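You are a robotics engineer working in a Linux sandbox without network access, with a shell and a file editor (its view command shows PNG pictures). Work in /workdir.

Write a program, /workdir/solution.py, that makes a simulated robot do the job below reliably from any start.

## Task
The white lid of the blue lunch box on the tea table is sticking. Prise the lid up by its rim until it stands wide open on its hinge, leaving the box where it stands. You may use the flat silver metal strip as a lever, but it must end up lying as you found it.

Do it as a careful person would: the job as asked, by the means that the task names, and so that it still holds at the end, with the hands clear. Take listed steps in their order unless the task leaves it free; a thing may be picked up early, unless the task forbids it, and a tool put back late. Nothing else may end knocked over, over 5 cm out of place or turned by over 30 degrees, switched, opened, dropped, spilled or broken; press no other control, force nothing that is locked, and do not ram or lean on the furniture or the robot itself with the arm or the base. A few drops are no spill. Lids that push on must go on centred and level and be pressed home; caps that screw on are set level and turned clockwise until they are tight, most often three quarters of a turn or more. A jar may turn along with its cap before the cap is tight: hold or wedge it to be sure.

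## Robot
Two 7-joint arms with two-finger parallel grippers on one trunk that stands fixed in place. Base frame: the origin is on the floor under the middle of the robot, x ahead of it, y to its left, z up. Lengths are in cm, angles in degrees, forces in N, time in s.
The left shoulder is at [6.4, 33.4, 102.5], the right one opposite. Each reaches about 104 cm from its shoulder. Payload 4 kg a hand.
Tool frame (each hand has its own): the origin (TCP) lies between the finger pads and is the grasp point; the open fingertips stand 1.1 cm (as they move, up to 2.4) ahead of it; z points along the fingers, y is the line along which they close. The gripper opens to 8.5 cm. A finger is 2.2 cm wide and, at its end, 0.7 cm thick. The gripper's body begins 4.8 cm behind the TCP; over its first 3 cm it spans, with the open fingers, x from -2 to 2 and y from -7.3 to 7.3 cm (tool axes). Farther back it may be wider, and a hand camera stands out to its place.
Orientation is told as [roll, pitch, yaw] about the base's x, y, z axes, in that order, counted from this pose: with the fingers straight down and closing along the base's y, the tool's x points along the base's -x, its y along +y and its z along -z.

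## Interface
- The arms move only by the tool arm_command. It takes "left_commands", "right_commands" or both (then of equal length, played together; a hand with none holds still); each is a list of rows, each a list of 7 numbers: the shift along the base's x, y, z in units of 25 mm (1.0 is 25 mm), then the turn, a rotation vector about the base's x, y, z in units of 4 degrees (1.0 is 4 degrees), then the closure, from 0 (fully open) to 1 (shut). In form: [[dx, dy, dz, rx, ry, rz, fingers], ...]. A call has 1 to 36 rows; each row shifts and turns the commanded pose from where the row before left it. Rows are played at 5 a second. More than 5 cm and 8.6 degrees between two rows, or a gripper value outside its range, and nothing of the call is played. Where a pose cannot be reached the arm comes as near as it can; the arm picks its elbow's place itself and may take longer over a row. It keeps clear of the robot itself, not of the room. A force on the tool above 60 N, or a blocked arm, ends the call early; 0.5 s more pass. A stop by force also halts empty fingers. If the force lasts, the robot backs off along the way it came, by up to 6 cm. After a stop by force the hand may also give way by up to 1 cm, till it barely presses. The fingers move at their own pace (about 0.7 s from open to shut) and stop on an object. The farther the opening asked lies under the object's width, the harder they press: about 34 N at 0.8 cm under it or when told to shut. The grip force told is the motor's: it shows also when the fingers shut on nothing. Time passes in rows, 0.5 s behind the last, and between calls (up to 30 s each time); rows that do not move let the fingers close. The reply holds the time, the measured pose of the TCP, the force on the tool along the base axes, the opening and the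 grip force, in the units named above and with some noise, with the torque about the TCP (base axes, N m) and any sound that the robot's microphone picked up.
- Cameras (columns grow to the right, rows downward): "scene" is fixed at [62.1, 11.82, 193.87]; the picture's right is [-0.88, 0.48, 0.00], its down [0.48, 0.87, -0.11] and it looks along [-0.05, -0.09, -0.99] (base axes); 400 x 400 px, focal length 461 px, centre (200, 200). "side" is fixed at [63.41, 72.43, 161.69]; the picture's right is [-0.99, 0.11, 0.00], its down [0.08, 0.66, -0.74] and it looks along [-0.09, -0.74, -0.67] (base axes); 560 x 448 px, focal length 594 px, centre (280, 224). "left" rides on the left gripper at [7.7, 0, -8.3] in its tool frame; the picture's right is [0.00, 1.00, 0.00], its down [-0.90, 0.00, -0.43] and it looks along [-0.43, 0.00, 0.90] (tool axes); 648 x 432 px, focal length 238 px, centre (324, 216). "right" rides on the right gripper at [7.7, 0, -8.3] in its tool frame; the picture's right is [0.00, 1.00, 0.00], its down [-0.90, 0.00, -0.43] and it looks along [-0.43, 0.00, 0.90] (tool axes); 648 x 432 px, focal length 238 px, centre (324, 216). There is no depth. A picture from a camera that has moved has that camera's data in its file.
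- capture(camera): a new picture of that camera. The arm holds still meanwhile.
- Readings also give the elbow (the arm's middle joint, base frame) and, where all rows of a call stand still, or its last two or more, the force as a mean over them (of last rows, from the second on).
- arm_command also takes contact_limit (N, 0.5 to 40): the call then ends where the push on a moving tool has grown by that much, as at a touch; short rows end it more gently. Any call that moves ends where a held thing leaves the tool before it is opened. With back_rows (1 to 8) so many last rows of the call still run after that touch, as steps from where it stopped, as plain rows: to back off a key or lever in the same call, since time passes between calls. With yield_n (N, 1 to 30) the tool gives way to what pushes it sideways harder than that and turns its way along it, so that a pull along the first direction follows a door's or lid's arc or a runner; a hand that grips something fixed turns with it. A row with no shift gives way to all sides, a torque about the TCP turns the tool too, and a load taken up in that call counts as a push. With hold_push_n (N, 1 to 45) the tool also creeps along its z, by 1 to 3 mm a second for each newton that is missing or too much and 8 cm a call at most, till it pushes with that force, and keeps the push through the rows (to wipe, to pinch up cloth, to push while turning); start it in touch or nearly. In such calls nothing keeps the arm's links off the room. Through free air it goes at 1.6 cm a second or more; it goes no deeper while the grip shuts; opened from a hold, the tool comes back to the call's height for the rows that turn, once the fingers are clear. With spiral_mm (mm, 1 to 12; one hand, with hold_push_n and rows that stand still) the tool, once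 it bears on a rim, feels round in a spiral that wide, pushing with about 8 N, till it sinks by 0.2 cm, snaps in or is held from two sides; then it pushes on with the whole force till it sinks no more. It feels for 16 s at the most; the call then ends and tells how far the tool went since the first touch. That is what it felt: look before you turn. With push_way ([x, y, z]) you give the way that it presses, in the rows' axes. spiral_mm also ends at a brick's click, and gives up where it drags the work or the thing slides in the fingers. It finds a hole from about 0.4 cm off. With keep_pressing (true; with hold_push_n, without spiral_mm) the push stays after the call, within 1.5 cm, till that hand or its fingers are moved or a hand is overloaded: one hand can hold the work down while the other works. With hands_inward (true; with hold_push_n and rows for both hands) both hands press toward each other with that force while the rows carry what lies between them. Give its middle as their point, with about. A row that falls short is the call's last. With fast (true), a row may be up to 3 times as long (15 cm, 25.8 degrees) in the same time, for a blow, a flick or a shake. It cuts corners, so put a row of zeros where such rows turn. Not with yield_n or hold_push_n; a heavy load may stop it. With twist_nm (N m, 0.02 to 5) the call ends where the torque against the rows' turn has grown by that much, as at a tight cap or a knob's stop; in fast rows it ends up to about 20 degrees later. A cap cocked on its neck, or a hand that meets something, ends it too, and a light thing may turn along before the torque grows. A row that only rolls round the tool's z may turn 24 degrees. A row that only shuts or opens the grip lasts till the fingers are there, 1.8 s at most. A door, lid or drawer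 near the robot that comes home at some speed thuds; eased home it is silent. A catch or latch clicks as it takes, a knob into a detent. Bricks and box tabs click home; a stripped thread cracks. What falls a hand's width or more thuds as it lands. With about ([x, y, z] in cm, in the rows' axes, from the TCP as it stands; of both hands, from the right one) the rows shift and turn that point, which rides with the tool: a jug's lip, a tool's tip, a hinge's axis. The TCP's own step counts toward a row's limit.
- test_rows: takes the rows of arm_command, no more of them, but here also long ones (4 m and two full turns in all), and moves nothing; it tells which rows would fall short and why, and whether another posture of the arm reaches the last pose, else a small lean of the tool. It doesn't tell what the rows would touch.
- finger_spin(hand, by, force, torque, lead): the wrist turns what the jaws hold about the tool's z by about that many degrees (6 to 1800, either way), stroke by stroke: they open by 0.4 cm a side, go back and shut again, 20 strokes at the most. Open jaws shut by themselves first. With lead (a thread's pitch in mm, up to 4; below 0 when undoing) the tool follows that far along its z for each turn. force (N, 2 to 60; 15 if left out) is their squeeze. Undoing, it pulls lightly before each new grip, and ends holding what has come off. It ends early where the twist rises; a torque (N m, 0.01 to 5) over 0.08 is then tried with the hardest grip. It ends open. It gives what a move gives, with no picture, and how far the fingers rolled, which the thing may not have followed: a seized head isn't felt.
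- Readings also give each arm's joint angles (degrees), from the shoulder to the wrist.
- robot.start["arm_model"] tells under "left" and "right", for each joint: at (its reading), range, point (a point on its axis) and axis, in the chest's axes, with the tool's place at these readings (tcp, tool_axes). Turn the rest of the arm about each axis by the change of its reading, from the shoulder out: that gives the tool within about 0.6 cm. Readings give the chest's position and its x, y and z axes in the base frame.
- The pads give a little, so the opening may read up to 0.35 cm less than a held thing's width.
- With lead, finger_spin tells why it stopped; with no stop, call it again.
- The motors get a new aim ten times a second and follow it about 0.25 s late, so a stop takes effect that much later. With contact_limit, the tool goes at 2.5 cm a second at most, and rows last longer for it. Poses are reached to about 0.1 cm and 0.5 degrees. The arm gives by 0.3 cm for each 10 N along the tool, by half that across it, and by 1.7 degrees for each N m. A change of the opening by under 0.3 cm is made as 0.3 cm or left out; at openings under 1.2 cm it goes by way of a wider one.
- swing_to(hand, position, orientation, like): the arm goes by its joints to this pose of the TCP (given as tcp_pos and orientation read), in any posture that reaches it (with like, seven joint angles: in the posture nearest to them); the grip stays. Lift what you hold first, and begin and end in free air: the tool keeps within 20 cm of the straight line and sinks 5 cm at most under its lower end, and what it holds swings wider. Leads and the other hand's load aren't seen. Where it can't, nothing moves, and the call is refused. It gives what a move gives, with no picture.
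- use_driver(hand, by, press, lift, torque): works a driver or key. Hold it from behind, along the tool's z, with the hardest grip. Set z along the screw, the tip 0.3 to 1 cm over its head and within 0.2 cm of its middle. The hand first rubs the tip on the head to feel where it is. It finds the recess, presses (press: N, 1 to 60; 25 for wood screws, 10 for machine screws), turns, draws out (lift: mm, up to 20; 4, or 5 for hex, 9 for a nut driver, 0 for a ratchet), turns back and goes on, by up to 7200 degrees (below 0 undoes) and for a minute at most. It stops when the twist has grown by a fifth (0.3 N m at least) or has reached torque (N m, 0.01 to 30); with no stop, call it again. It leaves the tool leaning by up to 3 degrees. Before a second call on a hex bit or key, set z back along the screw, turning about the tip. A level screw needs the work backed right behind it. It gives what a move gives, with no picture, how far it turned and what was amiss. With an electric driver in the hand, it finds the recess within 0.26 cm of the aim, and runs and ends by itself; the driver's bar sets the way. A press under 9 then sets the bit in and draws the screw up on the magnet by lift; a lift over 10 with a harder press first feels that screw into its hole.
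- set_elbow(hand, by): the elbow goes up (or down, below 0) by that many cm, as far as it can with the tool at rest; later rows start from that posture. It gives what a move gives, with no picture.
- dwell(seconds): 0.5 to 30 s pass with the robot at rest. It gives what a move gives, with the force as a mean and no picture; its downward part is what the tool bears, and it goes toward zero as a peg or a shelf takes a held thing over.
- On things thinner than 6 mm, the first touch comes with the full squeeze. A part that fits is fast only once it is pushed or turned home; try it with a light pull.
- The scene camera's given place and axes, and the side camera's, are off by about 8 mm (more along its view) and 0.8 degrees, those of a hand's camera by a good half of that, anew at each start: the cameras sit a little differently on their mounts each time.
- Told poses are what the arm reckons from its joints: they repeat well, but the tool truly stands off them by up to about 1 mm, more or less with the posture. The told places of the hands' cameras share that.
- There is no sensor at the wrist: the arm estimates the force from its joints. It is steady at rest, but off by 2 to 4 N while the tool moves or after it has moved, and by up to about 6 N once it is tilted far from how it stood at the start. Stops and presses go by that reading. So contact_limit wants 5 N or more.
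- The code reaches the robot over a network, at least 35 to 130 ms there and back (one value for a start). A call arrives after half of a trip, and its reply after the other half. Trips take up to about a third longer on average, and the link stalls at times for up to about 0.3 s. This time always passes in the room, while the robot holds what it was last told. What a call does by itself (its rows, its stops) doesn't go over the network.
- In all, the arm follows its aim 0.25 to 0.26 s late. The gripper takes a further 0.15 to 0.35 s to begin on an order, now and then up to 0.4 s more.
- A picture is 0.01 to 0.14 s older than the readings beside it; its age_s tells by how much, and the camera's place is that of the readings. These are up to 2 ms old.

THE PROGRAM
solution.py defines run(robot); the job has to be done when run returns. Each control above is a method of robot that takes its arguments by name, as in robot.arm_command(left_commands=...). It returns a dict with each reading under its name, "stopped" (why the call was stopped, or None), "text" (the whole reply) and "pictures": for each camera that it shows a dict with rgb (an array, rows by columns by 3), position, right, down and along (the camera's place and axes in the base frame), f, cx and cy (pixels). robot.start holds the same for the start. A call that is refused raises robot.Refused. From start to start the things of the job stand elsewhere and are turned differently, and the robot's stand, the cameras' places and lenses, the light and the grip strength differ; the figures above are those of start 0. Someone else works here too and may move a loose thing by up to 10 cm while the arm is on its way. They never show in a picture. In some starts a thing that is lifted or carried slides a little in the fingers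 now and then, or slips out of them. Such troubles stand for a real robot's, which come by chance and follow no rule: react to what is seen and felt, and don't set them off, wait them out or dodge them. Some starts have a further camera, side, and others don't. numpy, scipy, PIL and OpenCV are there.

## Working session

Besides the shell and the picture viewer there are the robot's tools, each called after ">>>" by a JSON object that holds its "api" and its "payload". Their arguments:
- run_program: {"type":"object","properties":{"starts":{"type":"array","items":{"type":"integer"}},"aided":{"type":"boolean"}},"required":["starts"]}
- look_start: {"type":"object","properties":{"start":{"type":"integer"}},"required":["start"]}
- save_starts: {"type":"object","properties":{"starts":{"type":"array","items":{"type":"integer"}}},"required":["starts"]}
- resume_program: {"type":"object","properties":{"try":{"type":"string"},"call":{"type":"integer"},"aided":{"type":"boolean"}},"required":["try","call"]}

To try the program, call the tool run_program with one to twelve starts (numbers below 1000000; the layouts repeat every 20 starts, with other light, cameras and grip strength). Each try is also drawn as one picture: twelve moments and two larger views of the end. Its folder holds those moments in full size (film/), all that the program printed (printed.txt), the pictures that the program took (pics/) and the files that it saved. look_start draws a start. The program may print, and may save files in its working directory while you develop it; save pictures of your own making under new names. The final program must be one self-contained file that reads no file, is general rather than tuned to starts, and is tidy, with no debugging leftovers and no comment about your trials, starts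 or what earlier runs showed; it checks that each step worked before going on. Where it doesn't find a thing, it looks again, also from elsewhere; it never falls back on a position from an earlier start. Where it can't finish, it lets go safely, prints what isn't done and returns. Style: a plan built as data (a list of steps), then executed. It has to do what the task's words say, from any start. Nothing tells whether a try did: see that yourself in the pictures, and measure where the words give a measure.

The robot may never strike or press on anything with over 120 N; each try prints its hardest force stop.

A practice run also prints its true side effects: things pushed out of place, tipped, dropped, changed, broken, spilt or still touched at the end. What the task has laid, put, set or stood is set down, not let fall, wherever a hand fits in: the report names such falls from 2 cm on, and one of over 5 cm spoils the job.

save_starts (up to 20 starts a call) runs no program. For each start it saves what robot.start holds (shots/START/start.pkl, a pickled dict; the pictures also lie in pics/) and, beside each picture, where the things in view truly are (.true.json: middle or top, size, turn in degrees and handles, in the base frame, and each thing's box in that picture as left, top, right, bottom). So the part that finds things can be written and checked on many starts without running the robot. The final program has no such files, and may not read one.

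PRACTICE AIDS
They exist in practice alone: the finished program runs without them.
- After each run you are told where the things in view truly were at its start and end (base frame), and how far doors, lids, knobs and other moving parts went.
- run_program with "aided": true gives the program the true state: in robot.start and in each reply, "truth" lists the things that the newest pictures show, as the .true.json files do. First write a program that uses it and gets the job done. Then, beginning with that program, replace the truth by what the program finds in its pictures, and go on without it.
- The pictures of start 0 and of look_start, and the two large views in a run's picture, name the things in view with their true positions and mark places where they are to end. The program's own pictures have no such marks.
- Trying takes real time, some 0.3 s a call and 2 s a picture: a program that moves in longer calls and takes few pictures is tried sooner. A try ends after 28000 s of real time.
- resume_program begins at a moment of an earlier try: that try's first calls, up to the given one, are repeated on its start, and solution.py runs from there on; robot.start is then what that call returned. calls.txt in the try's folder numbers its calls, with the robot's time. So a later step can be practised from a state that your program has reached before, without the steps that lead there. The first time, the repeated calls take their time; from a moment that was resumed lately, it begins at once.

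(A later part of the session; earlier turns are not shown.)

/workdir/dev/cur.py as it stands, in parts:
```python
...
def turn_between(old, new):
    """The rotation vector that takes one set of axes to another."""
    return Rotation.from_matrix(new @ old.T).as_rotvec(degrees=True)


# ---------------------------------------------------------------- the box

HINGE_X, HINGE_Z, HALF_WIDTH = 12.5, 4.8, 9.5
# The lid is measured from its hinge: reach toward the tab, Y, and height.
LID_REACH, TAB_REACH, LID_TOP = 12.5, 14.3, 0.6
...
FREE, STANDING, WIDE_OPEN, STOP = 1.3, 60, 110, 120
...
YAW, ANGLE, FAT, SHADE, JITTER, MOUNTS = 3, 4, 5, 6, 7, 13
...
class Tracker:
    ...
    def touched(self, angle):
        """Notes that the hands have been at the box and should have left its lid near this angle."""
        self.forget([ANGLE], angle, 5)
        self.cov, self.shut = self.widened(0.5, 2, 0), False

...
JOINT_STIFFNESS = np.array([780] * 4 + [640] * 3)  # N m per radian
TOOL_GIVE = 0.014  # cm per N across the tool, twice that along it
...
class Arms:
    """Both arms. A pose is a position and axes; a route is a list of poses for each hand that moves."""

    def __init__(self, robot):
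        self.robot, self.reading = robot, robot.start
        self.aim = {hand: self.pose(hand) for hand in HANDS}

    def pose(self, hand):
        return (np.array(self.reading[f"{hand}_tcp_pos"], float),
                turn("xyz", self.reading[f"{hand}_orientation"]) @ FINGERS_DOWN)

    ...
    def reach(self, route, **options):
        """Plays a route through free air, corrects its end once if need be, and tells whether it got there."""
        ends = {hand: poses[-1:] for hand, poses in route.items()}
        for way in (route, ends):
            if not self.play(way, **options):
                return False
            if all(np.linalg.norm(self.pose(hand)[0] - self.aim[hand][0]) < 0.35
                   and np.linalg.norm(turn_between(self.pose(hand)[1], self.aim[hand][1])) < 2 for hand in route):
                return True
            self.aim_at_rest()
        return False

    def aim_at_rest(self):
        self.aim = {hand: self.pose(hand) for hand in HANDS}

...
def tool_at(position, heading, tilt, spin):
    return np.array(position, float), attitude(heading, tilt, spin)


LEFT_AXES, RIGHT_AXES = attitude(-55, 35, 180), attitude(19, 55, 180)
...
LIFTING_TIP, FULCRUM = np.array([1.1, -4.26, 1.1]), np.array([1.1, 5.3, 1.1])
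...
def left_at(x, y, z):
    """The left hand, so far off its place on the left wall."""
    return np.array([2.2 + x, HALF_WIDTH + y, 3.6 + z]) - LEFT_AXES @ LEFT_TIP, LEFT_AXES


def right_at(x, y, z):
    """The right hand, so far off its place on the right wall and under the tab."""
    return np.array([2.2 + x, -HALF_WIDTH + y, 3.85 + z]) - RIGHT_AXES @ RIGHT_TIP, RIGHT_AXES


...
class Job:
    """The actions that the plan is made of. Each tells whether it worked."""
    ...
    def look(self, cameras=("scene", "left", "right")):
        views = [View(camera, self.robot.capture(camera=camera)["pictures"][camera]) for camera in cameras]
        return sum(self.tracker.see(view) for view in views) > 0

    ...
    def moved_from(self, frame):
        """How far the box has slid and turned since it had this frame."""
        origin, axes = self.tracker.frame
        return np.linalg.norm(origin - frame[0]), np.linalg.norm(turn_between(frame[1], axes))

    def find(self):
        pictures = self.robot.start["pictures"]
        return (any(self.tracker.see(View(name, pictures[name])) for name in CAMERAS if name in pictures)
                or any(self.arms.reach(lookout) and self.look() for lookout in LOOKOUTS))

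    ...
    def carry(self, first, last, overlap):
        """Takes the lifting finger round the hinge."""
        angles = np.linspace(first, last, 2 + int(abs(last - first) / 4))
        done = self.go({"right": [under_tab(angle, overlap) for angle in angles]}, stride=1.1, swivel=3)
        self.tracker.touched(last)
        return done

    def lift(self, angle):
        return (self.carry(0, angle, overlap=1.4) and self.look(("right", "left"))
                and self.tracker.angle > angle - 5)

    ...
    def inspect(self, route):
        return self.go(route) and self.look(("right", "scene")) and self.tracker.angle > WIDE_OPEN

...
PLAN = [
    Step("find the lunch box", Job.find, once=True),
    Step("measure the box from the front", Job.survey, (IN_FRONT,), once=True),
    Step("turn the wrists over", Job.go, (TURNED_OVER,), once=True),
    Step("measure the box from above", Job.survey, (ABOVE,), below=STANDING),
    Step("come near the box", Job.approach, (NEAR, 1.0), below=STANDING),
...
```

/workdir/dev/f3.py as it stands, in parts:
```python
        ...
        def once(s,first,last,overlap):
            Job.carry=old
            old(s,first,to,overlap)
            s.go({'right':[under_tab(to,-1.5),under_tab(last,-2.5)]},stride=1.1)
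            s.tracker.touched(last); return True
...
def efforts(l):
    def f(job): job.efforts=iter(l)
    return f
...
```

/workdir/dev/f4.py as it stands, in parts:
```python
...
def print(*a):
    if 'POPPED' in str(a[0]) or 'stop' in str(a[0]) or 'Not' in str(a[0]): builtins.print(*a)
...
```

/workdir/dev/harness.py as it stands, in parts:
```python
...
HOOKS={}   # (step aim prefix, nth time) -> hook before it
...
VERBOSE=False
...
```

```bash
cd /workdir; awk 'length>108{print FILENAME": "FNR": "length": "$0}' dev/cur.py; python3 -m pyflakes dev/cur.py 2>&1 | head; sed -n '/^# -* moving/,$p' dev/cur.py | sed -n '/where the hands go/,$p'
```

```text
dev/cur.py: 302: 111:         """Plays a route through free air, corrects its end once if need be, and tells whether it got there."""
dev/cur.py: 308: 114:                    and np.linalg.norm(turn_between(self.pose(hand)[1], self.aim[hand][1])) < 2 for hand in route):
dev/cur.py: 326: 111:         return jacobian / JOINT_STIFFNESS @ jacobian.T / 100 + TOOL_GIVE * (np.eye(3) + np.outer(along, along))
dev/cur.py: 372: 111:     return edge + overlap * np.array([np.cos(slope), 0, -np.sin(slope)]) - RIGHT_AXES @ LIFTING_TIP, RIGHT_AXES
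dev/cur.py: 389: 109: SEATED = {"left": [left_at(0, 0.8, 0), left_at(0, 0, 0)], "right": [right_at(0, -0.8, 0), right_at(0, 0, 0)]}
dev/cur.py: 395: 109: LOOKOUTS = [{"left": [tool_at((38, 24, 124), -15, 55, 40)], "right": [tool_at((38, -24, 124), 15, 55, -40)]},
python3.13: No module named pyflakes
# ---------------------------------------------------------------- where the hands go, in the box's frame

def attitude(heading, tilt, spin):
    """Tool axes for fingers tilted out of the vertical toward a heading, and spun about their own line."""
    return turn("ZYZ", [heading, -tilt, spin]) @ FINGERS_DOWN


def tool_at(position, heading, tilt, spin):
    return np.array(position, float), attitude(heading, tilt, spin)


LEFT_AXES, RIGHT_AXES = attitude(-55, 35, 180), attitude(19, 55, 180)
# Points of the fingertips in the tool's frame: those that bear on the walls, the one that
# lifts the tab, and the one about which the right hand rolls.
LEFT_TIP, RIGHT_TIP = np.array([1.1, 0.6, 2.4]), np.array([1.1, 4.26, 1.1])
LIFTING_TIP, FULCRUM = np.array([1.1, -4.26, 1.1]), np.array([1.1, 5.3, 1.1])
LIFTING_Y, FINGER_SLOPE = -1.9, 36.5


def left_at(x, y, z):
    """The left hand, so far off its place on the left wall."""
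    return np.array([2.2 + x, HALF_WIDTH + y, 3.6 + z]) - LEFT_AXES @ LEFT_TIP, LEFT_AXES


def right_at(x, y, z):
    """The right hand, so far off its place on the right wall and under the tab."""
    return np.array([2.2 + x, -HALF_WIDTH + y, 3.85 + z]) - RIGHT_AXES @ RIGHT_TIP, RIGHT_AXES


def under_tab(angle, overlap):
    """The right hand, with its lifting finger so far in under the tab of a lid open by this angle."""
    slope = np.radians(max(angle, FINGER_SLOPE))
    edge = on_lid(angle, TAB_REACH, LIFTING_Y, LID_TOP - TAB_THICKNESS)
    return edge + overlap * np.array([np.cos(slope), 0, -np.sin(slope)]) - RIGHT_AXES @ LIFTING_TIP, RIGHT_AXES


def in_base(frame, route):
    origin, axes = frame
    return {hand: [(origin + axes @ position, axes @ tool) for position, tool in poses]
            for hand, poses in route.items()}


# Seeing the box before and after the wrists turn over sets the cameras' errors apart from its place.
IN_FRONT = {"left": [tool_at((-18, 20, 28), -35, 45, 60)],
            "right": [tool_at((-18, -14, 28), 25, 45, -50)]}
TURNED_OVER = {"left": [tool_at((-10, 20, 25), -45, 40, 150)],
               "right": [tool_at((-13, -12, 25), 22, 48, -150)]}
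ABOVE = {"left": [left_at(0, 2, 12)], "right": [right_at(-5, -1, 12)]}
NEAR = {"left": [left_at(0, 1.8, 4)], "right": [right_at(-4, -1, 4)]}
BESIDE = {"left": [left_at(0, 1.5, 0)], "right": [right_at(-4, -0.8, 0)]}
SEATED = {"left": [left_at(0, 0.8, 0), left_at(0, 0, 0)], "right": [right_at(0, -0.8, 0), right_at(0, 0, 0)]}
UNSEATED = {"left": [left_at(0, 2, 0)], "right": [right_at(-0.7, -0.7, 0)]}
LEFT_AWAY = {"left": [left_at(0, 4, 4), left_at(-6, 8, 12)]}
OVERHEAD = {"right": [(np.array([-2, -5, 32]), RIGHT_AXES)]}
PARKED = {"left": [left_at(-14, 8, 18)], "right": [(np.array([-20, -8, 28]), RIGHT_AXES)]}
# Places to look from while the box has not been found; these are in the base's frame.
LOOKOUTS = [{"left": [tool_at((38, 24, 124), -15, 55, 40)], "right": [tool_at((38, -24, 124), 15, 55, -40)]},
            {"left": [tool_at((44, 16, 126), 5, 65, 25)], "right": [tool_at((44, -16, 126), -5, 65, -25)]}]


# ---------------------------------------------------------------- the job

CLAMP_WAYS = {"left": np.array([0, -1, -0.45]), "right": np.array([0, 1, 0])}
# One effort for each try at the catch: the forces by which the clamp is built up, the roll, and
# what to add to the call that rolls. The robot's own inward press clamps harder, but less evenly.
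EFFORTS = [((8, 16, 22, 26), 10, {}),
           ((8, 16, 22, 26), 13, {}),
           ((8,), 11, {"wait": 11, "hands_inward": True, "hold_push_n": 36})]
GENTLY = {"stride": 0.7, "contact_limit": 12}
ATTEMPTS = 6


class Job:
    """The actions that the plan is made of. Each tells whether it worked."""

    def __init__(self, robot):
        self.robot, self.arms, self.tracker = robot, Arms(robot), Tracker()
        self.efforts = list(EFFORTS)
        self.done, self.stood = set(), None

    def look(self, cameras=("scene", "left", "right")):
        views = [View(camera, self.robot.capture(camera=camera)["pictures"][camera]) for camera in cameras]
        return sum(self.tracker.see(view) for view in views) > 0

    def go(self, route, **options):
        return self.arms.reach(in_base(self.tracker.frame, route), **options)

    def moved_from(self, frame):
        """How far the box has slid and turned since it had this frame."""
        origin, axes = self.tracker.frame
        return np.linalg.norm(origin - frame[0]), np.linalg.norm(turn_between(frame[1], axes))

    def find(self):
        pictures = self.robot.start["pictures"]
        return (any(self.tracker.see(View(name, pictures[name])) for name in CAMERAS if name in pictures)
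                or any(self.arms.reach(lookout) and self.look() for lookout in LOOKOUTS))

    def survey(self, route):
        """Measures the box from places that are well clear of it."""
        return self.go(route) and self.look()

    def approach(self, route, tolerance):
        """Comes closer, and checks that the box is surely where the hands took it to be."""
        frame = self.tracker.frame
        if not (self.tracker.doubt < 0.25 and self.go(route, **GENTLY) and self.look(HANDS)):
            return False
        shift, yaw = self.moved_from(frame)
        return shift < tolerance and np.radians(yaw) * HALF_WIDTH < tolerance

    def clamp(self, forces):
        """Builds the clamp up by stages, and settles for one less if an arm cannot hold it."""
        axes = self.tracker.frame[1]
        stages = ({hand: force * axes @ CLAMP_WAYS[hand] for hand in HANDS} for force in forces)
        return all(map(self.arms.press, stages)) or (len(forces) > 1 and self.clamp(forces[:-1]))

    def prise(self):
        """Clamps the box, levers the tab up, lets go, and checks that the lid stays ajar."""
        if not self.efforts:
            return False
        forces, roll, options = self.efforts.pop(0)
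        self.stood = self.stood or self.tracker.frame
        axes = self.tracker.frame[1]
        if self.clamp(forces):
            position, tool = level = self.arms.aim["right"]
            rolled = axes @ turn("x", roll) @ axes.T @ tool
            lever = [(position + (tool - rolled) @ FULCRUM, rolled), level]
            self.arms.play({"left": [self.arms.aim["left"]], "right": lever}, swivel=1.01, **options)
        self.tracker.touched(2 * FREE)
        return (self.arms.relax() and self.go(UNSEATED, stride=0.5, swivel=2)
                and self.look(("right", "left")) and self.tracker.angle > FREE)

    def carry(self, first, last, overlap):
        """Takes the lifting finger round the hinge."""
        angles = np.linspace(first, last, 2 + int(abs(last - first) / 4))
        done = self.go({"right": [under_tab(angle, overlap) for angle in angles]}, stride=1.1, swivel=3)
        self.tracker.touched(last)
        return done

    def lift(self, angle):
        return (self.carry(0, angle, overlap=1.4) and self.look(("right", "left"))
                and self.tracker.angle > angle - 5)

    def swing(self, angle):
        """Carries the tab on; a lid that stands by itself is met from a little before it."""
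        lead = 12 if self.tracker.angle > STANDING else 0
        return self.carry(min(self.tracker.angle, angle) - lead, angle, overlap=1.15)

    def inspect(self, route):
        return self.go(route) and self.look(("right", "scene")) and self.tracker.angle > WIDE_OPEN

    def let_go(self):
        """Takes the load off, lowers a lid that would fall, draws both hands clear and looks again."""
        if not self.tracker.known:
            return
        self.arms.relax()
        origin, axes = self.tracker.frame
        here = (self.arms.pose("right")[0] - origin) @ axes
        off, angle = min((np.linalg.norm(under_tab(a, 1.15)[0] - here), a) for a in range(STOP + 1))
        if not self.tracker.shut and off < 1.5 and 5 < angle < 85:
            self.carry(angle, 0, overlap=1.15)
        route = {}
        for hand, clear in (("left", (0, 2, 0)), ("right", (-4, -0.7, 0))):
            position, tool = self.arms.pose(hand)
            rise = np.clip(origin[2] + 22 - position[2], 0, 14)
            route[hand] = [(position + axes @ clear, tool), (position + axes @ clear + [0, 0, rise], tool)]
        self.arms.reach(route, stride=1.5)
        self.look()


# After a setback the plan starts over. It leaves out the steps that are done once only, and
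# those that are needed only below a lid angle that has been reached.
Step = namedtuple("Step", "aim action arguments below once", defaults=((), np.inf, False))
PLAN = [
    Step("find the lunch box", Job.find, once=True),
    Step("measure the box from the front", Job.survey, (IN_FRONT,), once=True),
    Step("turn the wrists over", Job.go, (TURNED_OVER,), once=True),
    Step("measure the box from above", Job.survey, (ABOVE,), below=STANDING),
    Step("come near the box", Job.approach, (NEAR, 1.0), below=STANDING),
    Step("come down beside the box", Job.approach, (BESIDE, 0.6), below=STANDING),
    Step("set the fingers on the walls and under the tab", Job.approach, (SEATED, 0.5), below=FREE),
    Step("prise the lid free", Job.prise, below=FREE),
    Step("take the left hand away", Job.go, (LEFT_AWAY,), below=STANDING),
    Step("lift the lid", Job.lift, (28,), below=STANDING),
    Step("swing the lid over", Job.swing, (STOP - 2,), below=WIDE_OPEN),
    Step("see the lid stand wide open", Job.inspect, (OVERHEAD,)),
    Step("take the hands clear", Job.go, (PARKED,)),
]


def attempt(job, action, *arguments):
    try:
        return action(job, *arguments)
    except job.robot.Refused as refusal:
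        print(f"A call was refused: {refusal}")
        job.arms.aim_at_rest()
        return False


def first_failure(job):
    """Works through the plan. Gives the step that failed, or None."""
    for step in PLAN:
        if job.tracker.angle >= step.below or (step.once and step.aim in job.done):
            continue
        if not attempt(job, step.action, *step.arguments):
            return step
        job.done.add(step.aim)
    return None


def report(job):
    shift, yaw = job.moved_from(job.stood or job.tracker.frame)
    print(f"The lid stands at about {job.tracker.angle:.0f} degrees; "
          f"the box moved {shift:.1f} cm and turned {yaw:.0f} degrees.")
    if shift > MAY_SHIFT or yaw > MAY_TURN:
        print("Not done as asked: the box did not stay where it stood.")


def run(robot):
    job = Job(robot)
    for _ in range(ATTEMPTS):
        failed = first_failure(job)
        if failed is None:
            report(job)
            return
        print(f"Could not {failed.aim}; letting go.")
        attempt(job, Job.let_go)
        if not job.efforts and job.tracker.angle < FREE:
            break
    print(f"Not done: could not {failed.aim}, nor go on from there.")
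```

```bash
cd /workdir; python3 - <<'EOF'
s=open('dev/cur.py').read()
def rep(a,b):
    global s
    assert s.count(a)==1,a
    s=s.replace(a,b)
rep("self.tracker.touched(2 * FREE)","self.tracker.touched(0)")
rep('''    def lift(self, angle):
        return (self.carry(0, angle, overlap=1.4) and self.look(("right", "left"))
                and self.tracker.angle > angle - 5)
''','''    def lift(self, angle):
        """Raises the tab part of the way, and checks that the lid comes along and the box does not."""
        frame = self.tracker.frame
        return (self.carry(0, angle, overlap=1.4) and self.look(("right", "left"))
                and self.tracker.angle > angle - 5 and self.moved_from(frame)[0] < 1.2)
''')
rep('''        """Plays a route through free air, corrects its end once if need be, and tells whether it got there."""''',
    '''        """Plays a route through free air, correcting its end once. Tells whether it got there."""''')
rep('''            if all(np.linalg.norm(self.pose(hand)[0] - self.aim[hand][0]) < 0.35
                   and np.linalg.norm(turn_between(self.pose(hand)[1], self.aim[hand][1])) < 2 for hand in route):
                return True
            self.aim_at_rest()
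        return False
''','''            if all(map(self.arrived, route)):
                return True
            self.aim_at_rest()
        return False

    def arrived(self, hand):
        shift, spin = apart(self.pose(hand), self.aim[hand])
        return shift < 0.35 and spin < 2
''')
rep('''    return Rotation.from_matrix(new @ old.T).as_rotvec(degrees=True)
''','''    return Rotation.from_matrix(new @ old.T).as_rotvec(degrees=True)


def apart(one, other):
    """The distance and the angle between two poses, each a position and axes."""
    return np.linalg.norm(one[0] - other[0]), np.linalg.norm(turn_between(one[1], other[1]))
''')
rep('''    def moved_from(self, frame):
        """How far the box has slid and turned since it had this frame."""
        origin, axes = self.tracker.frame
        return np.linalg.norm(origin - frame[0]), np.linalg.norm(turn_between(frame[1], axes))

''','')
rep("shift, yaw = self.moved_from(frame)","shift, yaw = apart(frame, self.tracker.frame)")
rep("self.moved_from(frame)[0] < 1.2","apart(frame, self.tracker.frame)[0] < 1.2")
rep("job.moved_from(job.stood or job.tracker.frame)","apart(job.stood or job.tracker.frame, job.tracker.frame)")
rep('''    """Both arms. A pose is a position and axes; a route is a list of poses for each hand that moves."""''',
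    '''    """Both arms. A route is a list of poses for each hand that moves."""''')
rep('''        return jacobian / JOINT_STIFFNESS @ jacobian.T / 100 + TOOL_GIVE * (np.eye(3) + np.outer(along, along))
''','''        in_joints = jacobian / JOINT_STIFFNESS @ jacobian.T / 100
        return in_joints + TOOL_GIVE * (np.eye(3) + np.outer(along, along))
''')
rep('''    return edge + overlap * np.array([np.cos(slope), 0, -np.sin(slope)]) - RIGHT_AXES @ LIFTING_TIP, RIGHT_AXES
''','''    tip = edge + overlap * np.array([np.cos(slope), 0, -np.sin(slope)])
    return tip - RIGHT_AXES @ LIFTING_TIP, RIGHT_AXES
''')
rep('''left_at(0, 0, 0)], "right": [right_at(0, -0.8, 0), right_at(0, 0, 0)]}''','''left_at(0, 0, 0)],
          "right": [right_at(0, -0.8, 0), right_at(0, 0, 0)]}''')
rep('''LOOKOUTS = [{"left": [tool_at((38, 24, 124), -15, 55, 40)], "right": [tool_at((38, -24, 124), 15, 55, -40)]},
            {"left": [tool_at((44, 16, 126), 5, 65, 25)], "right": [tool_at((44, -16, 126), -5, 65, -25)]}]''',
'''LOOKOUTS = [{"left": [tool_at((38, 24, 124), -15, 55, 40)],
             "right": [tool_at((38, -24, 124), 15, 55, -40)]},
            {"left": [tool_at((44, 16, 126), 5, 65, 25)],
             "right": [tool_at((44, -16, 126), -5, 65, -25)]}]''')
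rep('''    def inspect(self, route):
''','''    def inspect(self, route):
        """Takes the finger off the lid and checks that the lid stays wide open."""
''')
rep('''    def find(self):
''','''    def find(self):
        """Searches the first pictures, then new ones taken from the lookouts."""
''')
rep('''    def look(self, cameras=("scene", "left", "right")):
''','''    def look(self, cameras=("scene", "left", "right")):
        """Takes in new pictures. Tells whether any of them showed the lid."""
''')
open('dev/cur.py','w').write(s)
EOF
awk 'length>108{print FNR": "length": "$0}' dev/cur.py
cat > dev/f9.py <<'EOF'
def setup(spy,layout):
    global VERBOSE
    def none(job): job.efforts[0]=((8,),0.1,{}); print('   >> no roll')
    def lie(job): job.tracker.state[ANGLE]=2.6; print('   >> falsely free')
    if layout in (2,8):
        _p=Job.prise; n=[0]
        def prise(job):
            n[0]+=1
            if n[0]>1: return _p(job)
            none(job); _p(job); lie(job); return True
        PLAN[:]=[s._replace(action=prise) if s.action is _p else s for s in PLAN]
    if layout==0: HOOKS['prise',1]=lambda job: setattr(job,'efforts',job.efforts[2:])
EOF
cat dev/cur.py dev/harness.py dev/f9.py > solution.py; python3 -m py_compile solution.py
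```

```text
(no output)
```

>>> {"api": "run_program", "payload": {"starts": [342,8,300], "aided": true}}

```text
start 342: the program ran to its end; ended at 91 s after 65 calls; force stops 0; side effects: none; picture: runs/040_start342/film.png
truly, at the start (base frame, cm): lunch box lid middle [73.8, 1.0, 93.2], turned to -0.0 degrees (shut 0.0, open 120.0); short track offcut middle [94.7, 32.0, 88.6], turned 104.0 degrees
truly, at the end (base frame, cm): lunch box lid middle [85.9, 0.2, 98.4], turned to 120.0 degrees (shut 0.0, open 120.0); short track offcut middle [94.7, 32.0, 88.6], turned 104.0 degrees; kettle switch middle [66.1, 41.3, 91.8], turned to 0.0 degrees (shut 0.0, open 14.0); kettle lid middle [75.9, 46.5, 109.5], turned to -0.0 degrees (shut 0.0, open 82.0); kettle middle [75.8, 43.7, 99.4], turned -90.0 degrees; lunch box middle [76.0, 0.8, 90.4], turned -94.0 degrees; kettle base middle [75.8, 46.8, 89.1], turned -90.0 degrees; microwave door middle [67.6, -41.4, 102.1], turned to 0.0 degrees (shut 0.0, open 100.0)
truly, parts that move: lunch box lid turns from 0 (shut) to 120 (open) degrees: -0 at the start, -0 to 120 on the way, 120 at the end; kettle switch turns from 0 (shut) to 14 (open) degrees: 0 at the start, 0 to 0 on the way, 0 at the end; kettle lid turns from 0 (shut) to 82 (open) degrees: -0 at the start, -0 to -0 on the way, -0 at the end; microwave door turns from 0 (shut) to 100 (open) degrees: 0 at the start, 0 to 0 on the way, 0 at the end; microwave turntable turns from 0 (shut) to 90 (open) degrees: 0 at the start, 0 to 0 on the way, 0 at the end
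   >> no roll
   >> falsely free
   lift the lid           False err [-0.2  0.1  0.2] yaw -1.5/-1.7 lid -0.0/-0.0 doubt 0.07 t=33.3
Could not lift the lid; letting go.
   let_go                 None  err [-0.2  0.1  0.3] yaw -1.1/-1.1 lid 0.1/-0.0 doubt 0.07 t=41.5
The lid stands at about 124 degrees; the box moved 1.9 cm and turned 4 degrees.

start 8: the program ran to its end; ended at 88 s after 64 calls; force stops 0; side effects: none; picture: runs/040_start8/film.png
truly, at the start (base frame, cm): lunch box lid middle [68.8, 6.0, 93.2], turned to -0.0 degrees (shut 0.0, open 120.0); short track offcut middle [87.2, 9.5, 88.6], turned -86.0 degrees; microwave door middle [62.6, -36.4, 102.1], turned to 0.0 degrees (shut 0.0, open 100.0)
truly, at the end (base frame, cm): lunch box lid middle [81.3, 5.2, 98.4], turned to 120.0 degrees (shut 0.0, open 120.0); short track offcut middle [87.2, 9.5, 88.6], turned -86.0 degrees; kettle switch middle [61.1, 46.3, 91.8], turned to 0.0 degrees (shut 0.0, open 14.0); kettle lid middle [70.9, 51.5, 109.5], turned to -0.0 degrees (shut 0.0, open 82.0); kettle middle [70.8, 48.7, 99.4], turned -90.0 degrees; lunch box middle [71.3, 5.4, 90.4], turned -91.0 degrees; kettle base middle [70.8, 51.8, 89.1], turned -90.0 degrees; microwave door middle [62.6, -36.4, 102.1], turned to 0.0 degrees (shut 0.0, open 100.0)
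truly, parts that move: lunch box lid turns from 0 (shut) to 120 (open) degrees: -0 at the start, -0 to 120 on the way, 120 at the end; microwave door turns from 0 (shut) to 100 (open) degrees: 0 at the start, 0 to 0 on the way, 0 at the end; kettle lid turns from 0 (shut) to 82 (open) degrees: -0 at the start, -0 to -0 on the way, -0 at the end; kettle switch turns from 0 (shut) to 14 (open) degrees: 0 at the start, 0 to 0 on the way, 0 at the end; microwave turntable turns from 0 (shut) to 90 (open) degrees: 0 at the start, 0 to 0 on the way, 0 at the end
   >> no roll
   >> falsely free
   lift the lid           False err [ 0.2 -0.  -0.2] yaw -0.5/-0.6 lid 0.2/-0.0 doubt 0.07 t=34.2
Could not lift the lid; letting go.
   let_go                 None  err [ 0.2 -0.1 -0.2] yaw -0.5/-0.6 lid 0.2/-0.0 doubt 0.06 t=39.6
The lid stands at about 120 degrees; the box moved 2.1 cm and turned 1 degrees.
Not done as asked: the box did not stay where it stood.

start 300: the program ran to its end; ended at 69 s after 47 calls; force stops 0; side effects: none; picture: runs/040_start300/film.png
truly, at the start (base frame, cm): lunch box lid middle [68.8, 6.0, 93.2], turned to -0.0 degrees (shut 0.0, open 120.0); short track offcut middle [84.9, 15.3, 88.6], turned 84.0 degrees; microwave door middle [62.6, -36.4, 102.1], turned to 0.0 degrees (shut 0.0, open 100.0); kettle switch middle [61.1, 46.3, 91.8], turned to 0.0 degrees (shut 0.0, open 14.0); kettle lid middle [70.9, 51.5, 109.5], turned to -0.0 degrees (shut 0.0, open 82.0); lunch box middle [69.0, 6.0, 90.4], turned -90.0 degrees
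truly, at the end (base frame, cm): lunch box lid middle [78.7, 6.1, 98.4], turned to 120.0 degrees (shut 0.0, open 120.0); short track offcut middle [84.9, 15.3, 88.6], turned 84.0 degrees; kettle switch middle [61.1, 46.3, 91.8], turned to 0.0 degrees (shut 0.0, open 14.0); kettle lid middle [70.9, 51.5, 109.5], turned to -0.0 degrees (shut 0.0, open 82.0); kettle middle [70.8, 48.7, 99.4], turned -90.0 degrees; lunch box middle [68.8, 6.4, 90.4], turned -92.0 degrees; kettle base middle [70.8, 51.8, 89.1], turned -90.0 degrees; microwave door middle [62.6, -36.4, 102.1], turned to 0.0 degrees (shut 0.0, open 100.0)
truly, parts that move: lunch box lid turns from 0 (shut) to 120 (open) degrees: -0 at the start, -0 to 120 on the way, 120 at the end; microwave door turns from 0 (shut) to 100 (open) degrees: 0 at the start, 0 to 0 on the way, 0 at the end; kettle switch turns from 0 (shut) to 14 (open) degrees: 0 at the start, 0 to 0 on the way, 0 at the end; kettle lid turns from 0 (shut) to 82 (open) degrees: -0 at the start, -0 to -0 on the way, -0 at the end; microwave turntable turns from 0 (shut) to 90 (open) degrees: 0 at the start, 0 to 0 on the way, 0 at the end
   prise the lid free     False err [ 0.7 -0.7 -0. ] yaw 0.0/-2.3 lid 0.0/2.6 doubt 0.50 t=37.6
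Could not prise the lid free; letting go.
   let_go                 None  err [ 0.2  0.1 -0. ] yaw -2.5/-2.3 lid 2.7/2.6 doubt 0.07 t=42.3
The lid stands at about 119 degrees; the box moved 0.6 cm and turned 2 degrees.
```

```bash
cd /workdir; cp dev/cur.py solution.py; cp dev/cur.py dev/v2.py; python3 -m py_compile solution.py; grep -n -i -E "truth|harness|open\(|debug|trial" solution.py; wc -l solution.py; md5sum solution.py
```

```text
580 solution.py
40aa3c7ab0297e9a71df68ceb66ffc66  solution.py
```

>>> {"api": "run_program", "payload": {"starts": [5000,5001,5002,5003,5004,5005,5006,5007,5008,5009]}}

```text
start 5000: the program ran to its end; ended at 56 s after 36 calls; force stops 0; side effects: none; picture: runs/041_start5000/film.png
truly, at the start (base frame, cm): lunch box lid middle [68.8, 6.0, 93.2], turned to -0.0 degrees (shut 0.0, open 120.0); short track offcut middle [84.9, 15.3, 88.6], turned 84.0 degrees; microwave door middle [62.6, -36.4, 102.1], turned to 0.0 degrees (shut 0.0, open 100.0)
truly, at the end (base frame, cm): lunch box lid middle [79.0, 6.3, 98.4], turned to 120.0 degrees (shut 0.0, open 120.0); short track offcut middle [84.9, 15.3, 88.6], turned 84.0 degrees; kettle switch middle [61.1, 46.3, 91.8], turned to 0.0 degrees (shut 0.0, open 14.0); kettle lid middle [70.9, 51.5, 109.5], turned to -0.0 degrees (shut 0.0, open 82.0); kettle middle [70.8, 48.7, 99.4], turned -90.0 degrees; lunch box middle [69.0, 6.5, 90.4], turned -91.0 degrees; kettle base middle [70.8, 51.8, 89.1], turned -90.0 degrees; microwave door middle [62.6, -36.4, 102.1], turned to 0.0 degrees (shut 0.0, open 100.0)
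truly, parts that move: lunch box lid turns from 0 (shut) to 120 (open) degrees: -0 at the start, -0 to 120 on the way, 120 at the end; microwave door turns from 0 (shut) to 100 (open) degrees: 0 at the start, 0 to 0 on the way, 0 at the end; kettle switch turns from 0 (shut) to 14 (open) degrees: 0 at the start, 0 to 0 on the way, 0 at the end; kettle lid turns from 0 (shut) to 82 (open) degrees: -0 at the start, -0 to -0 on the way, -0 at the end; microwave turntable turns from 0 (shut) to 90 (open) degrees: 0 at the start, 0 to 0 on the way, 0 at the end
The lid stands at about 120 degrees; the box moved 0.6 cm and turned 1 degrees.

start 5001: the program ran to its end; ended at 53 s after 36 calls; force stops 0; side effects: none; picture: runs/041_start5001/film.png
truly, at the start (base frame, cm): lunch box lid middle [78.8, 1.0, 93.2], turned to -0.0 degrees (shut 0.0, open 120.0); short track offcut middle [68.8, 22.9, 88.6], turned 62.0 degrees
truly, at the end (base frame, cm): lunch box lid middle [88.8, 1.4, 98.4], turned to 120.0 degrees (shut 0.0, open 120.0); short track offcut middle [68.8, 22.9, 88.6], turned 62.0 degrees; kettle switch middle [71.1, 41.3, 91.8], turned to 0.0 degrees (shut 0.0, open 14.0); kettle lid middle [80.9, 46.5, 109.5], turned to -0.0 degrees (shut 0.0, open 82.0); kettle middle [80.8, 43.7, 99.4], turned -90.0 degrees; lunch box middle [78.8, 1.3, 90.4], turned -90.0 degrees; kettle base middle [80.8, 46.8, 89.1], turned -90.0 degrees; microwave door middle [72.6, -41.4, 102.1], turned to 0.0 degrees (shut 0.0, open 100.0)
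truly, parts that move: lunch box lid turns from 0 (shut) to 120 (open) degrees: -0 at the start, -0 to 120 on the way, 120 at the end; kettle switch turns from 0 (shut) to 14 (open) degrees: 0 at the start, 0 to 0 on the way, 0 at the end; kettle lid turns from 0 (shut) to 82 (open) degrees: -0 at the start, -0 to -0 on the way, -0 at the end; microwave door turns from 0 (shut) to 100 (open) degrees: 0 at the start, 0 to 0 on the way, 0 at the end; microwave turntable turns from 0 (shut) to 90 (open) degrees: 0 at the start, 0 to 0 on the way, 0 at the end
The lid stands at about 125 degrees; the box moved 0.5 cm and turned 0 degrees.

start 5002: the program ran to its end; ended at 54 s after 36 calls; force stops 0; side effects: none; picture: runs/041_start5002/film.png
truly, at the start (base frame, cm): lunch box lid middle [73.8, 1.0, 93.2], turned to -0.0 degrees (shut 0.0, open 120.0); short track offcut middle [94.7, 32.0, 88.6], turned 104.0 degrees; kettle switch middle [66.1, 41.3, 91.8], turned to 0.0 degrees (shut 0.0, open 14.0); kettle lid middle [75.9, 46.5, 109.5], turned to -0.0 degrees (shut 0.0, open 82.0)
truly, at the end (base frame, cm): lunch box lid middle [84.0, 1.7, 98.4], turned to 120.0 degrees (shut 0.0, open 120.0); short track offcut middle [94.7, 32.0, 88.6], turned 104.0 degrees; kettle switch middle [66.1, 41.3, 91.8], turned to 0.0 degrees (shut 0.0, open 14.0); kettle lid middle [75.9, 46.5, 109.5], turned to -0.0 degrees (shut 0.0, open 82.0); lunch box middle [74.0, 1.3, 90.4], turned -88.0 degrees; kettle middle [75.8, 43.7, 99.4], turned -90.0 degrees; kettle base middle [75.8, 46.8, 89.1], turned -90.0 degrees; microwave door middle [67.6, -41.4, 102.1], turned to 0.0 degrees (shut 0.0, open 100.0)
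truly, parts that move: lunch box lid turns from 0 (shut) to 120 (open) degrees: -0 at the start, -0 to 120 on the way, 120 at the end; kettle switch turns from 0 (shut) to 14 (open) degrees: 0 at the start, 0 to 0 on the way, 0 at the end; kettle lid turns from 0 (shut) to 82 (open) degrees: -0 at the start, -0 to -0 on the way, -0 at the end; microwave door turns from 0 (shut) to 100 (open) degrees: 0 at the start, 0 to 0 on the way, 0 at the end; microwave turntable turns from 0 (shut) to 90 (open) degrees: 0 at the start, 0 to 0 on the way, 0 at the end; store window handle turns from 0 (shut) to 90 (open) degrees: 0 at the start, 0 to 0 on the way, 0 at the end
The lid stands at about 124 degrees; the box moved 0.1 cm and turned 2 degrees.

start 5003: the program ran to its end; ended at 55 s after 36 calls; force stops 0; side effects: none; picture: runs/041_start5003/film.png
truly, at the start (base frame, cm): lunch box lid middle [73.8, -4.0, 93.2], turned to -0.0 degrees (shut 0.0, open 120.0); short track offcut middle [75.1, 14.8, 88.6], turned -162.0 degrees
truly, at the end (base frame, cm): lunch box lid middle [84.6, -3.8, 98.4], turned to 120.0 degrees (shut 0.0, open 120.0); short track offcut middle [75.1, 14.8, 88.6], turned -162.0 degrees; kettle switch middle [66.1, 36.3, 91.8], turned to 0.0 degrees (shut 0.0, open 14.0); kettle lid middle [75.9, 41.5, 109.5], turned to -0.0 degrees (shut 0.0, open 82.0); kettle middle [75.8, 38.7, 99.4], turned -90.0 degrees; lunch box middle [74.7, -3.8, 90.4], turned -90.0 degrees; kettle base middle [75.8, 41.8, 89.1], turned -90.0 degrees; microwave door middle [67.6, -46.4, 102.1], turned to 0.0 degrees (shut 0.0, open 100.0)
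truly, parts that move: lunch box lid turns from 0 (shut) to 120 (open) degrees: -0 at the start, -0 to 120 on the way, 120 at the end; kettle switch turns from 0 (shut) to 14 (open) degrees: 0 at the start, 0 to 0 on the way, 0 at the end; microwave door turns from 0 (shut) to 100 (open) degrees: 0 at the start, 0 to 0 on the way, 0 at the end; kettle lid turns from 0 (shut) to 82 (open) degrees: -0 at the start, -0 to -0 on the way, -0 at the end; microwave turntable turns from 0 (shut) to 90 (open) degrees: 0 at the start, 0 to 0 on the way, 0 at the end
The lid stands at about 125 degrees; the box moved 0.4 cm and turned 0 degrees.

start 5004: the program ran to its end; ended at 56 s after 36 calls; force stops 0; side effects: none; picture: runs/041_start5004/film.png
truly, at the start (base frame, cm): lunch box lid middle [73.8, 1.0, 93.2], turned to -0.0 degrees (shut 0.0, open 120.0); short track offcut middle [88.4, 26.5, 88.6], turned 4.0 degrees; microwave door middle [67.6, -41.4, 102.1], turned to 0.0 degrees (shut 0.0, open 100.0)
truly, at the end (base frame, cm): lunch box lid middle [83.9, 0.7, 98.4], turned to 120.0 degrees (shut 0.0, open 120.0); short track offcut middle [88.4, 26.5, 88.6], turned 4.0 degrees; kettle switch middle [66.1, 41.3, 91.8], turned to 0.0 degrees (shut 0.0, open 14.0); kettle lid middle [75.9, 46.5, 109.5], turned to -0.0 degrees (shut 0.0, open 82.0); kettle middle [75.8, 43.7, 99.4], turned -90.0 degrees; lunch box middle [73.9, 0.8, 90.4], turned -91.0 degrees; kettle base middle [75.8, 46.8, 89.1], turned -90.0 degrees; microwave door middle [67.6, -41.4, 102.1], turned to 0.0 degrees (shut 0.0, open 100.0)
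truly, parts that move: lunch box lid turns from 0 (shut) to 120 (open) degrees: -0 at the start, -0 to 120 on the way, 120 at the end; microwave door turns from 0 (shut) to 100 (open) degrees: 0 at the start, 0 to 0 on the way, 0 at the end; kettle switch turns from 0 (shut) to 14 (open) degrees: 0 at the start, 0 to 0 on the way, 0 at the end; kettle lid turns from 0 (shut) to 82 (open) degrees: -0 at the start, -0 to -0 on the way, -0 at the end; microwave turntable turns from 0 (shut) to 90 (open) degrees: 0 at the start, 0 to 0 on the way, 0 at the end
The lid stands at about 124 degrees; the box moved 0.3 cm and turned 1 degrees.

start 5005: the program ran to its end; ended at 53 s after 36 calls; force stops 0; side effects: none; picture: runs/041_start5005/film.png
truly, at the start (base frame, cm): lunch box lid middle [78.8, -4.0, 93.2], turned to -0.0 degrees (shut 0.0, open 120.0); short track offcut middle [103.2, 21.8, 88.6], turned 94.0 degrees
truly, at the end (base frame, cm): lunch box lid middle [89.2, -4.0, 98.4], turned to 120.0 degrees (shut 0.0, open 120.0); short track offcut middle [103.2, 21.8, 88.6], turned 94.0 degrees; kettle switch middle [71.1, 36.3, 91.8], turned to 0.0 degrees (shut 0.0, open 14.0); kettle lid middle [80.9, 41.5, 109.5], turned to -0.0 degrees (shut 0.0, open 82.0); lunch box middle [79.2, -4.2, 90.4], turned -89.0 degrees; kettle middle [80.8, 38.7, 99.4], turned -90.0 degrees; kettle base middle [80.8, 41.8, 89.1], turned -90.0 degrees; microwave door middle [72.6, -46.4, 102.1], turned to 0.0 degrees (shut 0.0, open 100.0)
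truly, parts that move: lunch box lid turns from 0 (shut) to 120 (open) degrees: -0 at the start, -0 to 120 on the way, 120 at the end; kettle switch turns from 0 (shut) to 14 (open) degrees: 0 at the start, 0 to 0 on the way, 0 at the end; microwave door turns from 0 (shut) to 100 (open) degrees: 0 at the start, 0 to 0 on the way, 0 at the end; kettle lid turns from 0 (shut) to 82 (open) degrees: -0 at the start, -0 to -0 on the way, -0 at the end; microwave turntable turns from 0 (shut) to 90 (open) degrees: 0 at the start, 0 to 0 on the way, 0 at the end
The lid stands at about 120 degrees; the box moved 0.6 cm and turned 1 degrees.

start 5006: the program ran to its end; ended at 53 s after 36 calls; force stops 0; side effects: none; picture: runs/041_start5006/film.png
truly, at the start (base frame, cm): lunch box lid middle [73.8, 1.0, 93.2], turned to -0.0 degrees (shut 0.0, open 120.0); short track offcut middle [62.4, 24.7, 88.6], turned 145.0 degrees
truly, at the end (base frame, cm): lunch box lid middle [84.0, 1.2, 98.4], turned to 120.0 degrees (shut 0.0, open 120.0); short track offcut middle [62.4, 24.7, 88.6], turned 145.0 degrees; kettle switch middle [66.1, 41.3, 91.8], turned to 0.0 degrees (shut 0.0, open 14.0); kettle lid middle [75.9, 46.5, 109.5], turned to -0.0 degrees (shut 0.0, open 82.0); lunch box middle [74.0, 1.0, 90.4], turned -89.0 degrees; kettle middle [75.8, 43.7, 99.4], turned -90.0 degrees; kettle base middle [75.8, 46.8, 89.1], turned -90.0 degrees; microwave door middle [67.6, -41.4, 102.1], turned to 0.0 degrees (shut 0.0, open 100.0)
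truly, parts that move: lunch box lid turns from 0 (shut) to 120 (open) degrees: -0 at the start, -0 to 120 on the way, 120 at the end; microwave door turns from 0 (shut) to 100 (open) degrees: 0 at the start, 0 to 0 on the way, 0 at the end; kettle switch turns from 0 (shut) to 14 (open) degrees: 0 at the start, 0 to 0 on the way, 0 at the end; kettle lid turns from 0 (shut) to 82 (open) degrees: -0 at the start, -0 to -0 on the way, -0 at the end; microwave turntable turns from 0 (shut) to 90 (open) degrees: 0 at the start, 0 to 0 on the way, 0 at the end
The lid stands at about 124 degrees; the box moved 0.1 cm and turned 1 degrees.

start 5007: the program ran to its end; ended at 57 s after 36 calls; force stops 0; side effects: none; picture: runs/041_start5007/film.png
truly, at the start (base frame, cm): lunch box lid middle [68.8, -4.0, 93.2], turned to -0.0 degrees (shut 0.0, open 120.0); short track offcut middle [51.2, -3.6, 88.6], turned 113.0 degrees; kettle switch middle [61.1, 36.3, 91.8], turned to 0.0 degrees (shut 0.0, open 14.0)
truly, at the end (base frame, cm): lunch box lid middle [79.3, -3.5, 98.4], turned to 120.0 degrees (shut 0.0, open 120.0); short track offcut middle [51.2, -3.6, 88.6], turned 113.0 degrees; kettle switch middle [61.1, 36.3, 91.8], turned to 0.0 degrees (shut 0.0, open 14.0); kettle lid middle [70.9, 41.5, 109.5], turned to -0.0 degrees (shut 0.0, open 82.0); kettle middle [70.8, 38.7, 99.4], turned -90.0 degrees; lunch box middle [69.3, -3.7, 90.4], turned -89.0 degrees; kettle base middle [70.8, 41.8, 89.1], turned -90.0 degrees; microwave door middle [62.6, -46.4, 102.1], turned to 0.0 degrees (shut 0.0, open 100.0)
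truly, parts that move: lunch box lid turns from 0 (shut) to 120 (open) degrees: -0 at the start, -0 to 120 on the way, 120 at the end; kettle switch turns from 0 (shut) to 14 (open) degrees: 0 at the start, 0 to 0 on the way, 0 at the end; microwave door turns from 0 (shut) to 100 (open) degrees: 0 at the start, 0 to 0 on the way, 0 at the end; kettle lid turns from 0 (shut) to 82 (open) degrees: -0 at the start, -0 to -0 on the way, -0 at the end; microwave turntable turns from 0 (shut) to 90 (open) degrees: 0 at the start, 0 to 0 on the way, 0 at the end
The lid stands at about 124 degrees; the box moved 0.1 cm and turned 1 degrees.

start 5008: the program ran to its end; ended at 53 s after 36 calls; force stops 0; side effects: none; picture: runs/041_start5008/film.png
truly, at the start (base frame, cm): lunch box lid middle [68.8, 6.0, 93.2], turned to -0.0 degrees (shut 0.0, open 120.0); short track offcut middle [87.2, 9.5, 88.6], turned -86.0 degrees; microwave door middle [62.6, -36.4, 102.1], turned to 0.0 degrees (shut 0.0, open 100.0)
truly, at the end (base frame, cm): lunch box lid middle [79.1, 6.3, 98.4], turned to 120.0 degrees (shut 0.0, open 120.0); short track offcut middle [87.2, 9.5, 88.6], turned -86.0 degrees; kettle switch middle [61.1, 46.3, 91.8], turned to 0.0 degrees (shut 0.0, open 14.0); kettle lid middle [70.9, 51.5, 109.5], turned to -0.0 degrees (shut 0.0, open 82.0); lunch box middle [69.1, 6.1, 90.4], turned -89.0 degrees; kettle middle [70.8, 48.7, 99.4], turned -90.0 degrees; kettle base middle [70.8, 51.8, 89.1], turned -90.0 degrees; microwave door middle [62.6, -36.4, 102.1], turned to 0.0 degrees (shut 0.0, open 100.0)
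truly, parts that move: lunch box lid turns from 0 (shut) to 120 (open) degrees: -0 at the start, -0 to 120 on the way, 120 at the end; microwave door turns from 0 (shut) to 100 (open) degrees: 0 at the start, 0 to 0 on the way, 0 at the end; kettle switch turns from 0 (shut) to 14 (open) degrees: 0 at the start, 0 to 0 on the way, 0 at the end; kettle lid turns from 0 (shut) to 82 (open) degrees: -0 at the start, -0 to -0 on the way, -0 at the end; microwave turntable turns from 0 (shut) to 90 (open) degrees: 0 at the start, 0 to 0 on the way, 0 at the end
The lid stands at about 123 degrees; the box moved 0.2 cm and turned 1 degrees.

start 5009: the program ran to its end; ended at 53 s after 36 calls; force stops 0; side effects: none; picture: runs/041_start5009/film.png
truly, at the start (base frame, cm): lunch box lid middle [73.8, 1.0, 93.2], turned to -0.0 degrees (shut 0.0, open 120.0); short track offcut middle [75.8, 27.9, 88.6], turned -1.0 degrees
truly, at the end (base frame, cm): lunch box lid middle [83.7, 1.0, 98.4], turned to 120.0 degrees (shut 0.0, open 120.0); short track offcut middle [75.8, 27.9, 88.6], turned -1.0 degrees; kettle switch middle [66.1, 41.3, 91.8], turned to 0.0 degrees (shut 0.0, open 14.0); kettle lid middle [75.9, 46.5, 109.5], turned to -0.0 degrees (shut 0.0, open 82.0); lunch box middle [73.7, 1.0, 90.4], turned -90.0 degrees; kettle middle [75.8, 43.7, 99.4], turned -90.0 degrees; kettle base middle [75.8, 46.8, 89.1], turned -90.0 degrees; microwave door middle [67.6, -41.4, 102.1], turned to 0.0 degrees (shut 0.0, open 100.0)
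truly, parts that move: lunch box lid turns from 0 (shut) to 120 (open) degrees: -0 at the start, -0 to 120 on the way, 120 at the end; microwave door turns from 0 (shut) to 100 (open) degrees: 0 at the start, 0 to 0 on the way, 0 at the end; kettle switch turns from 0 (shut) to 14 (open) degrees: 0 at the start, 0 to 0 on the way, 0 at the end; kettle lid turns from 0 (shut) to 82 (open) degrees: -0 at the start, -0 to -0 on the way, -0 at the end; microwave turntable turns from 0 (shut) to 90 (open) degrees: 0 at the start, 0 to 0 on the way, 0 at the end
The lid stands at about 124 degrees; the box moved 0.5 cm and turned 0 degrees.
```

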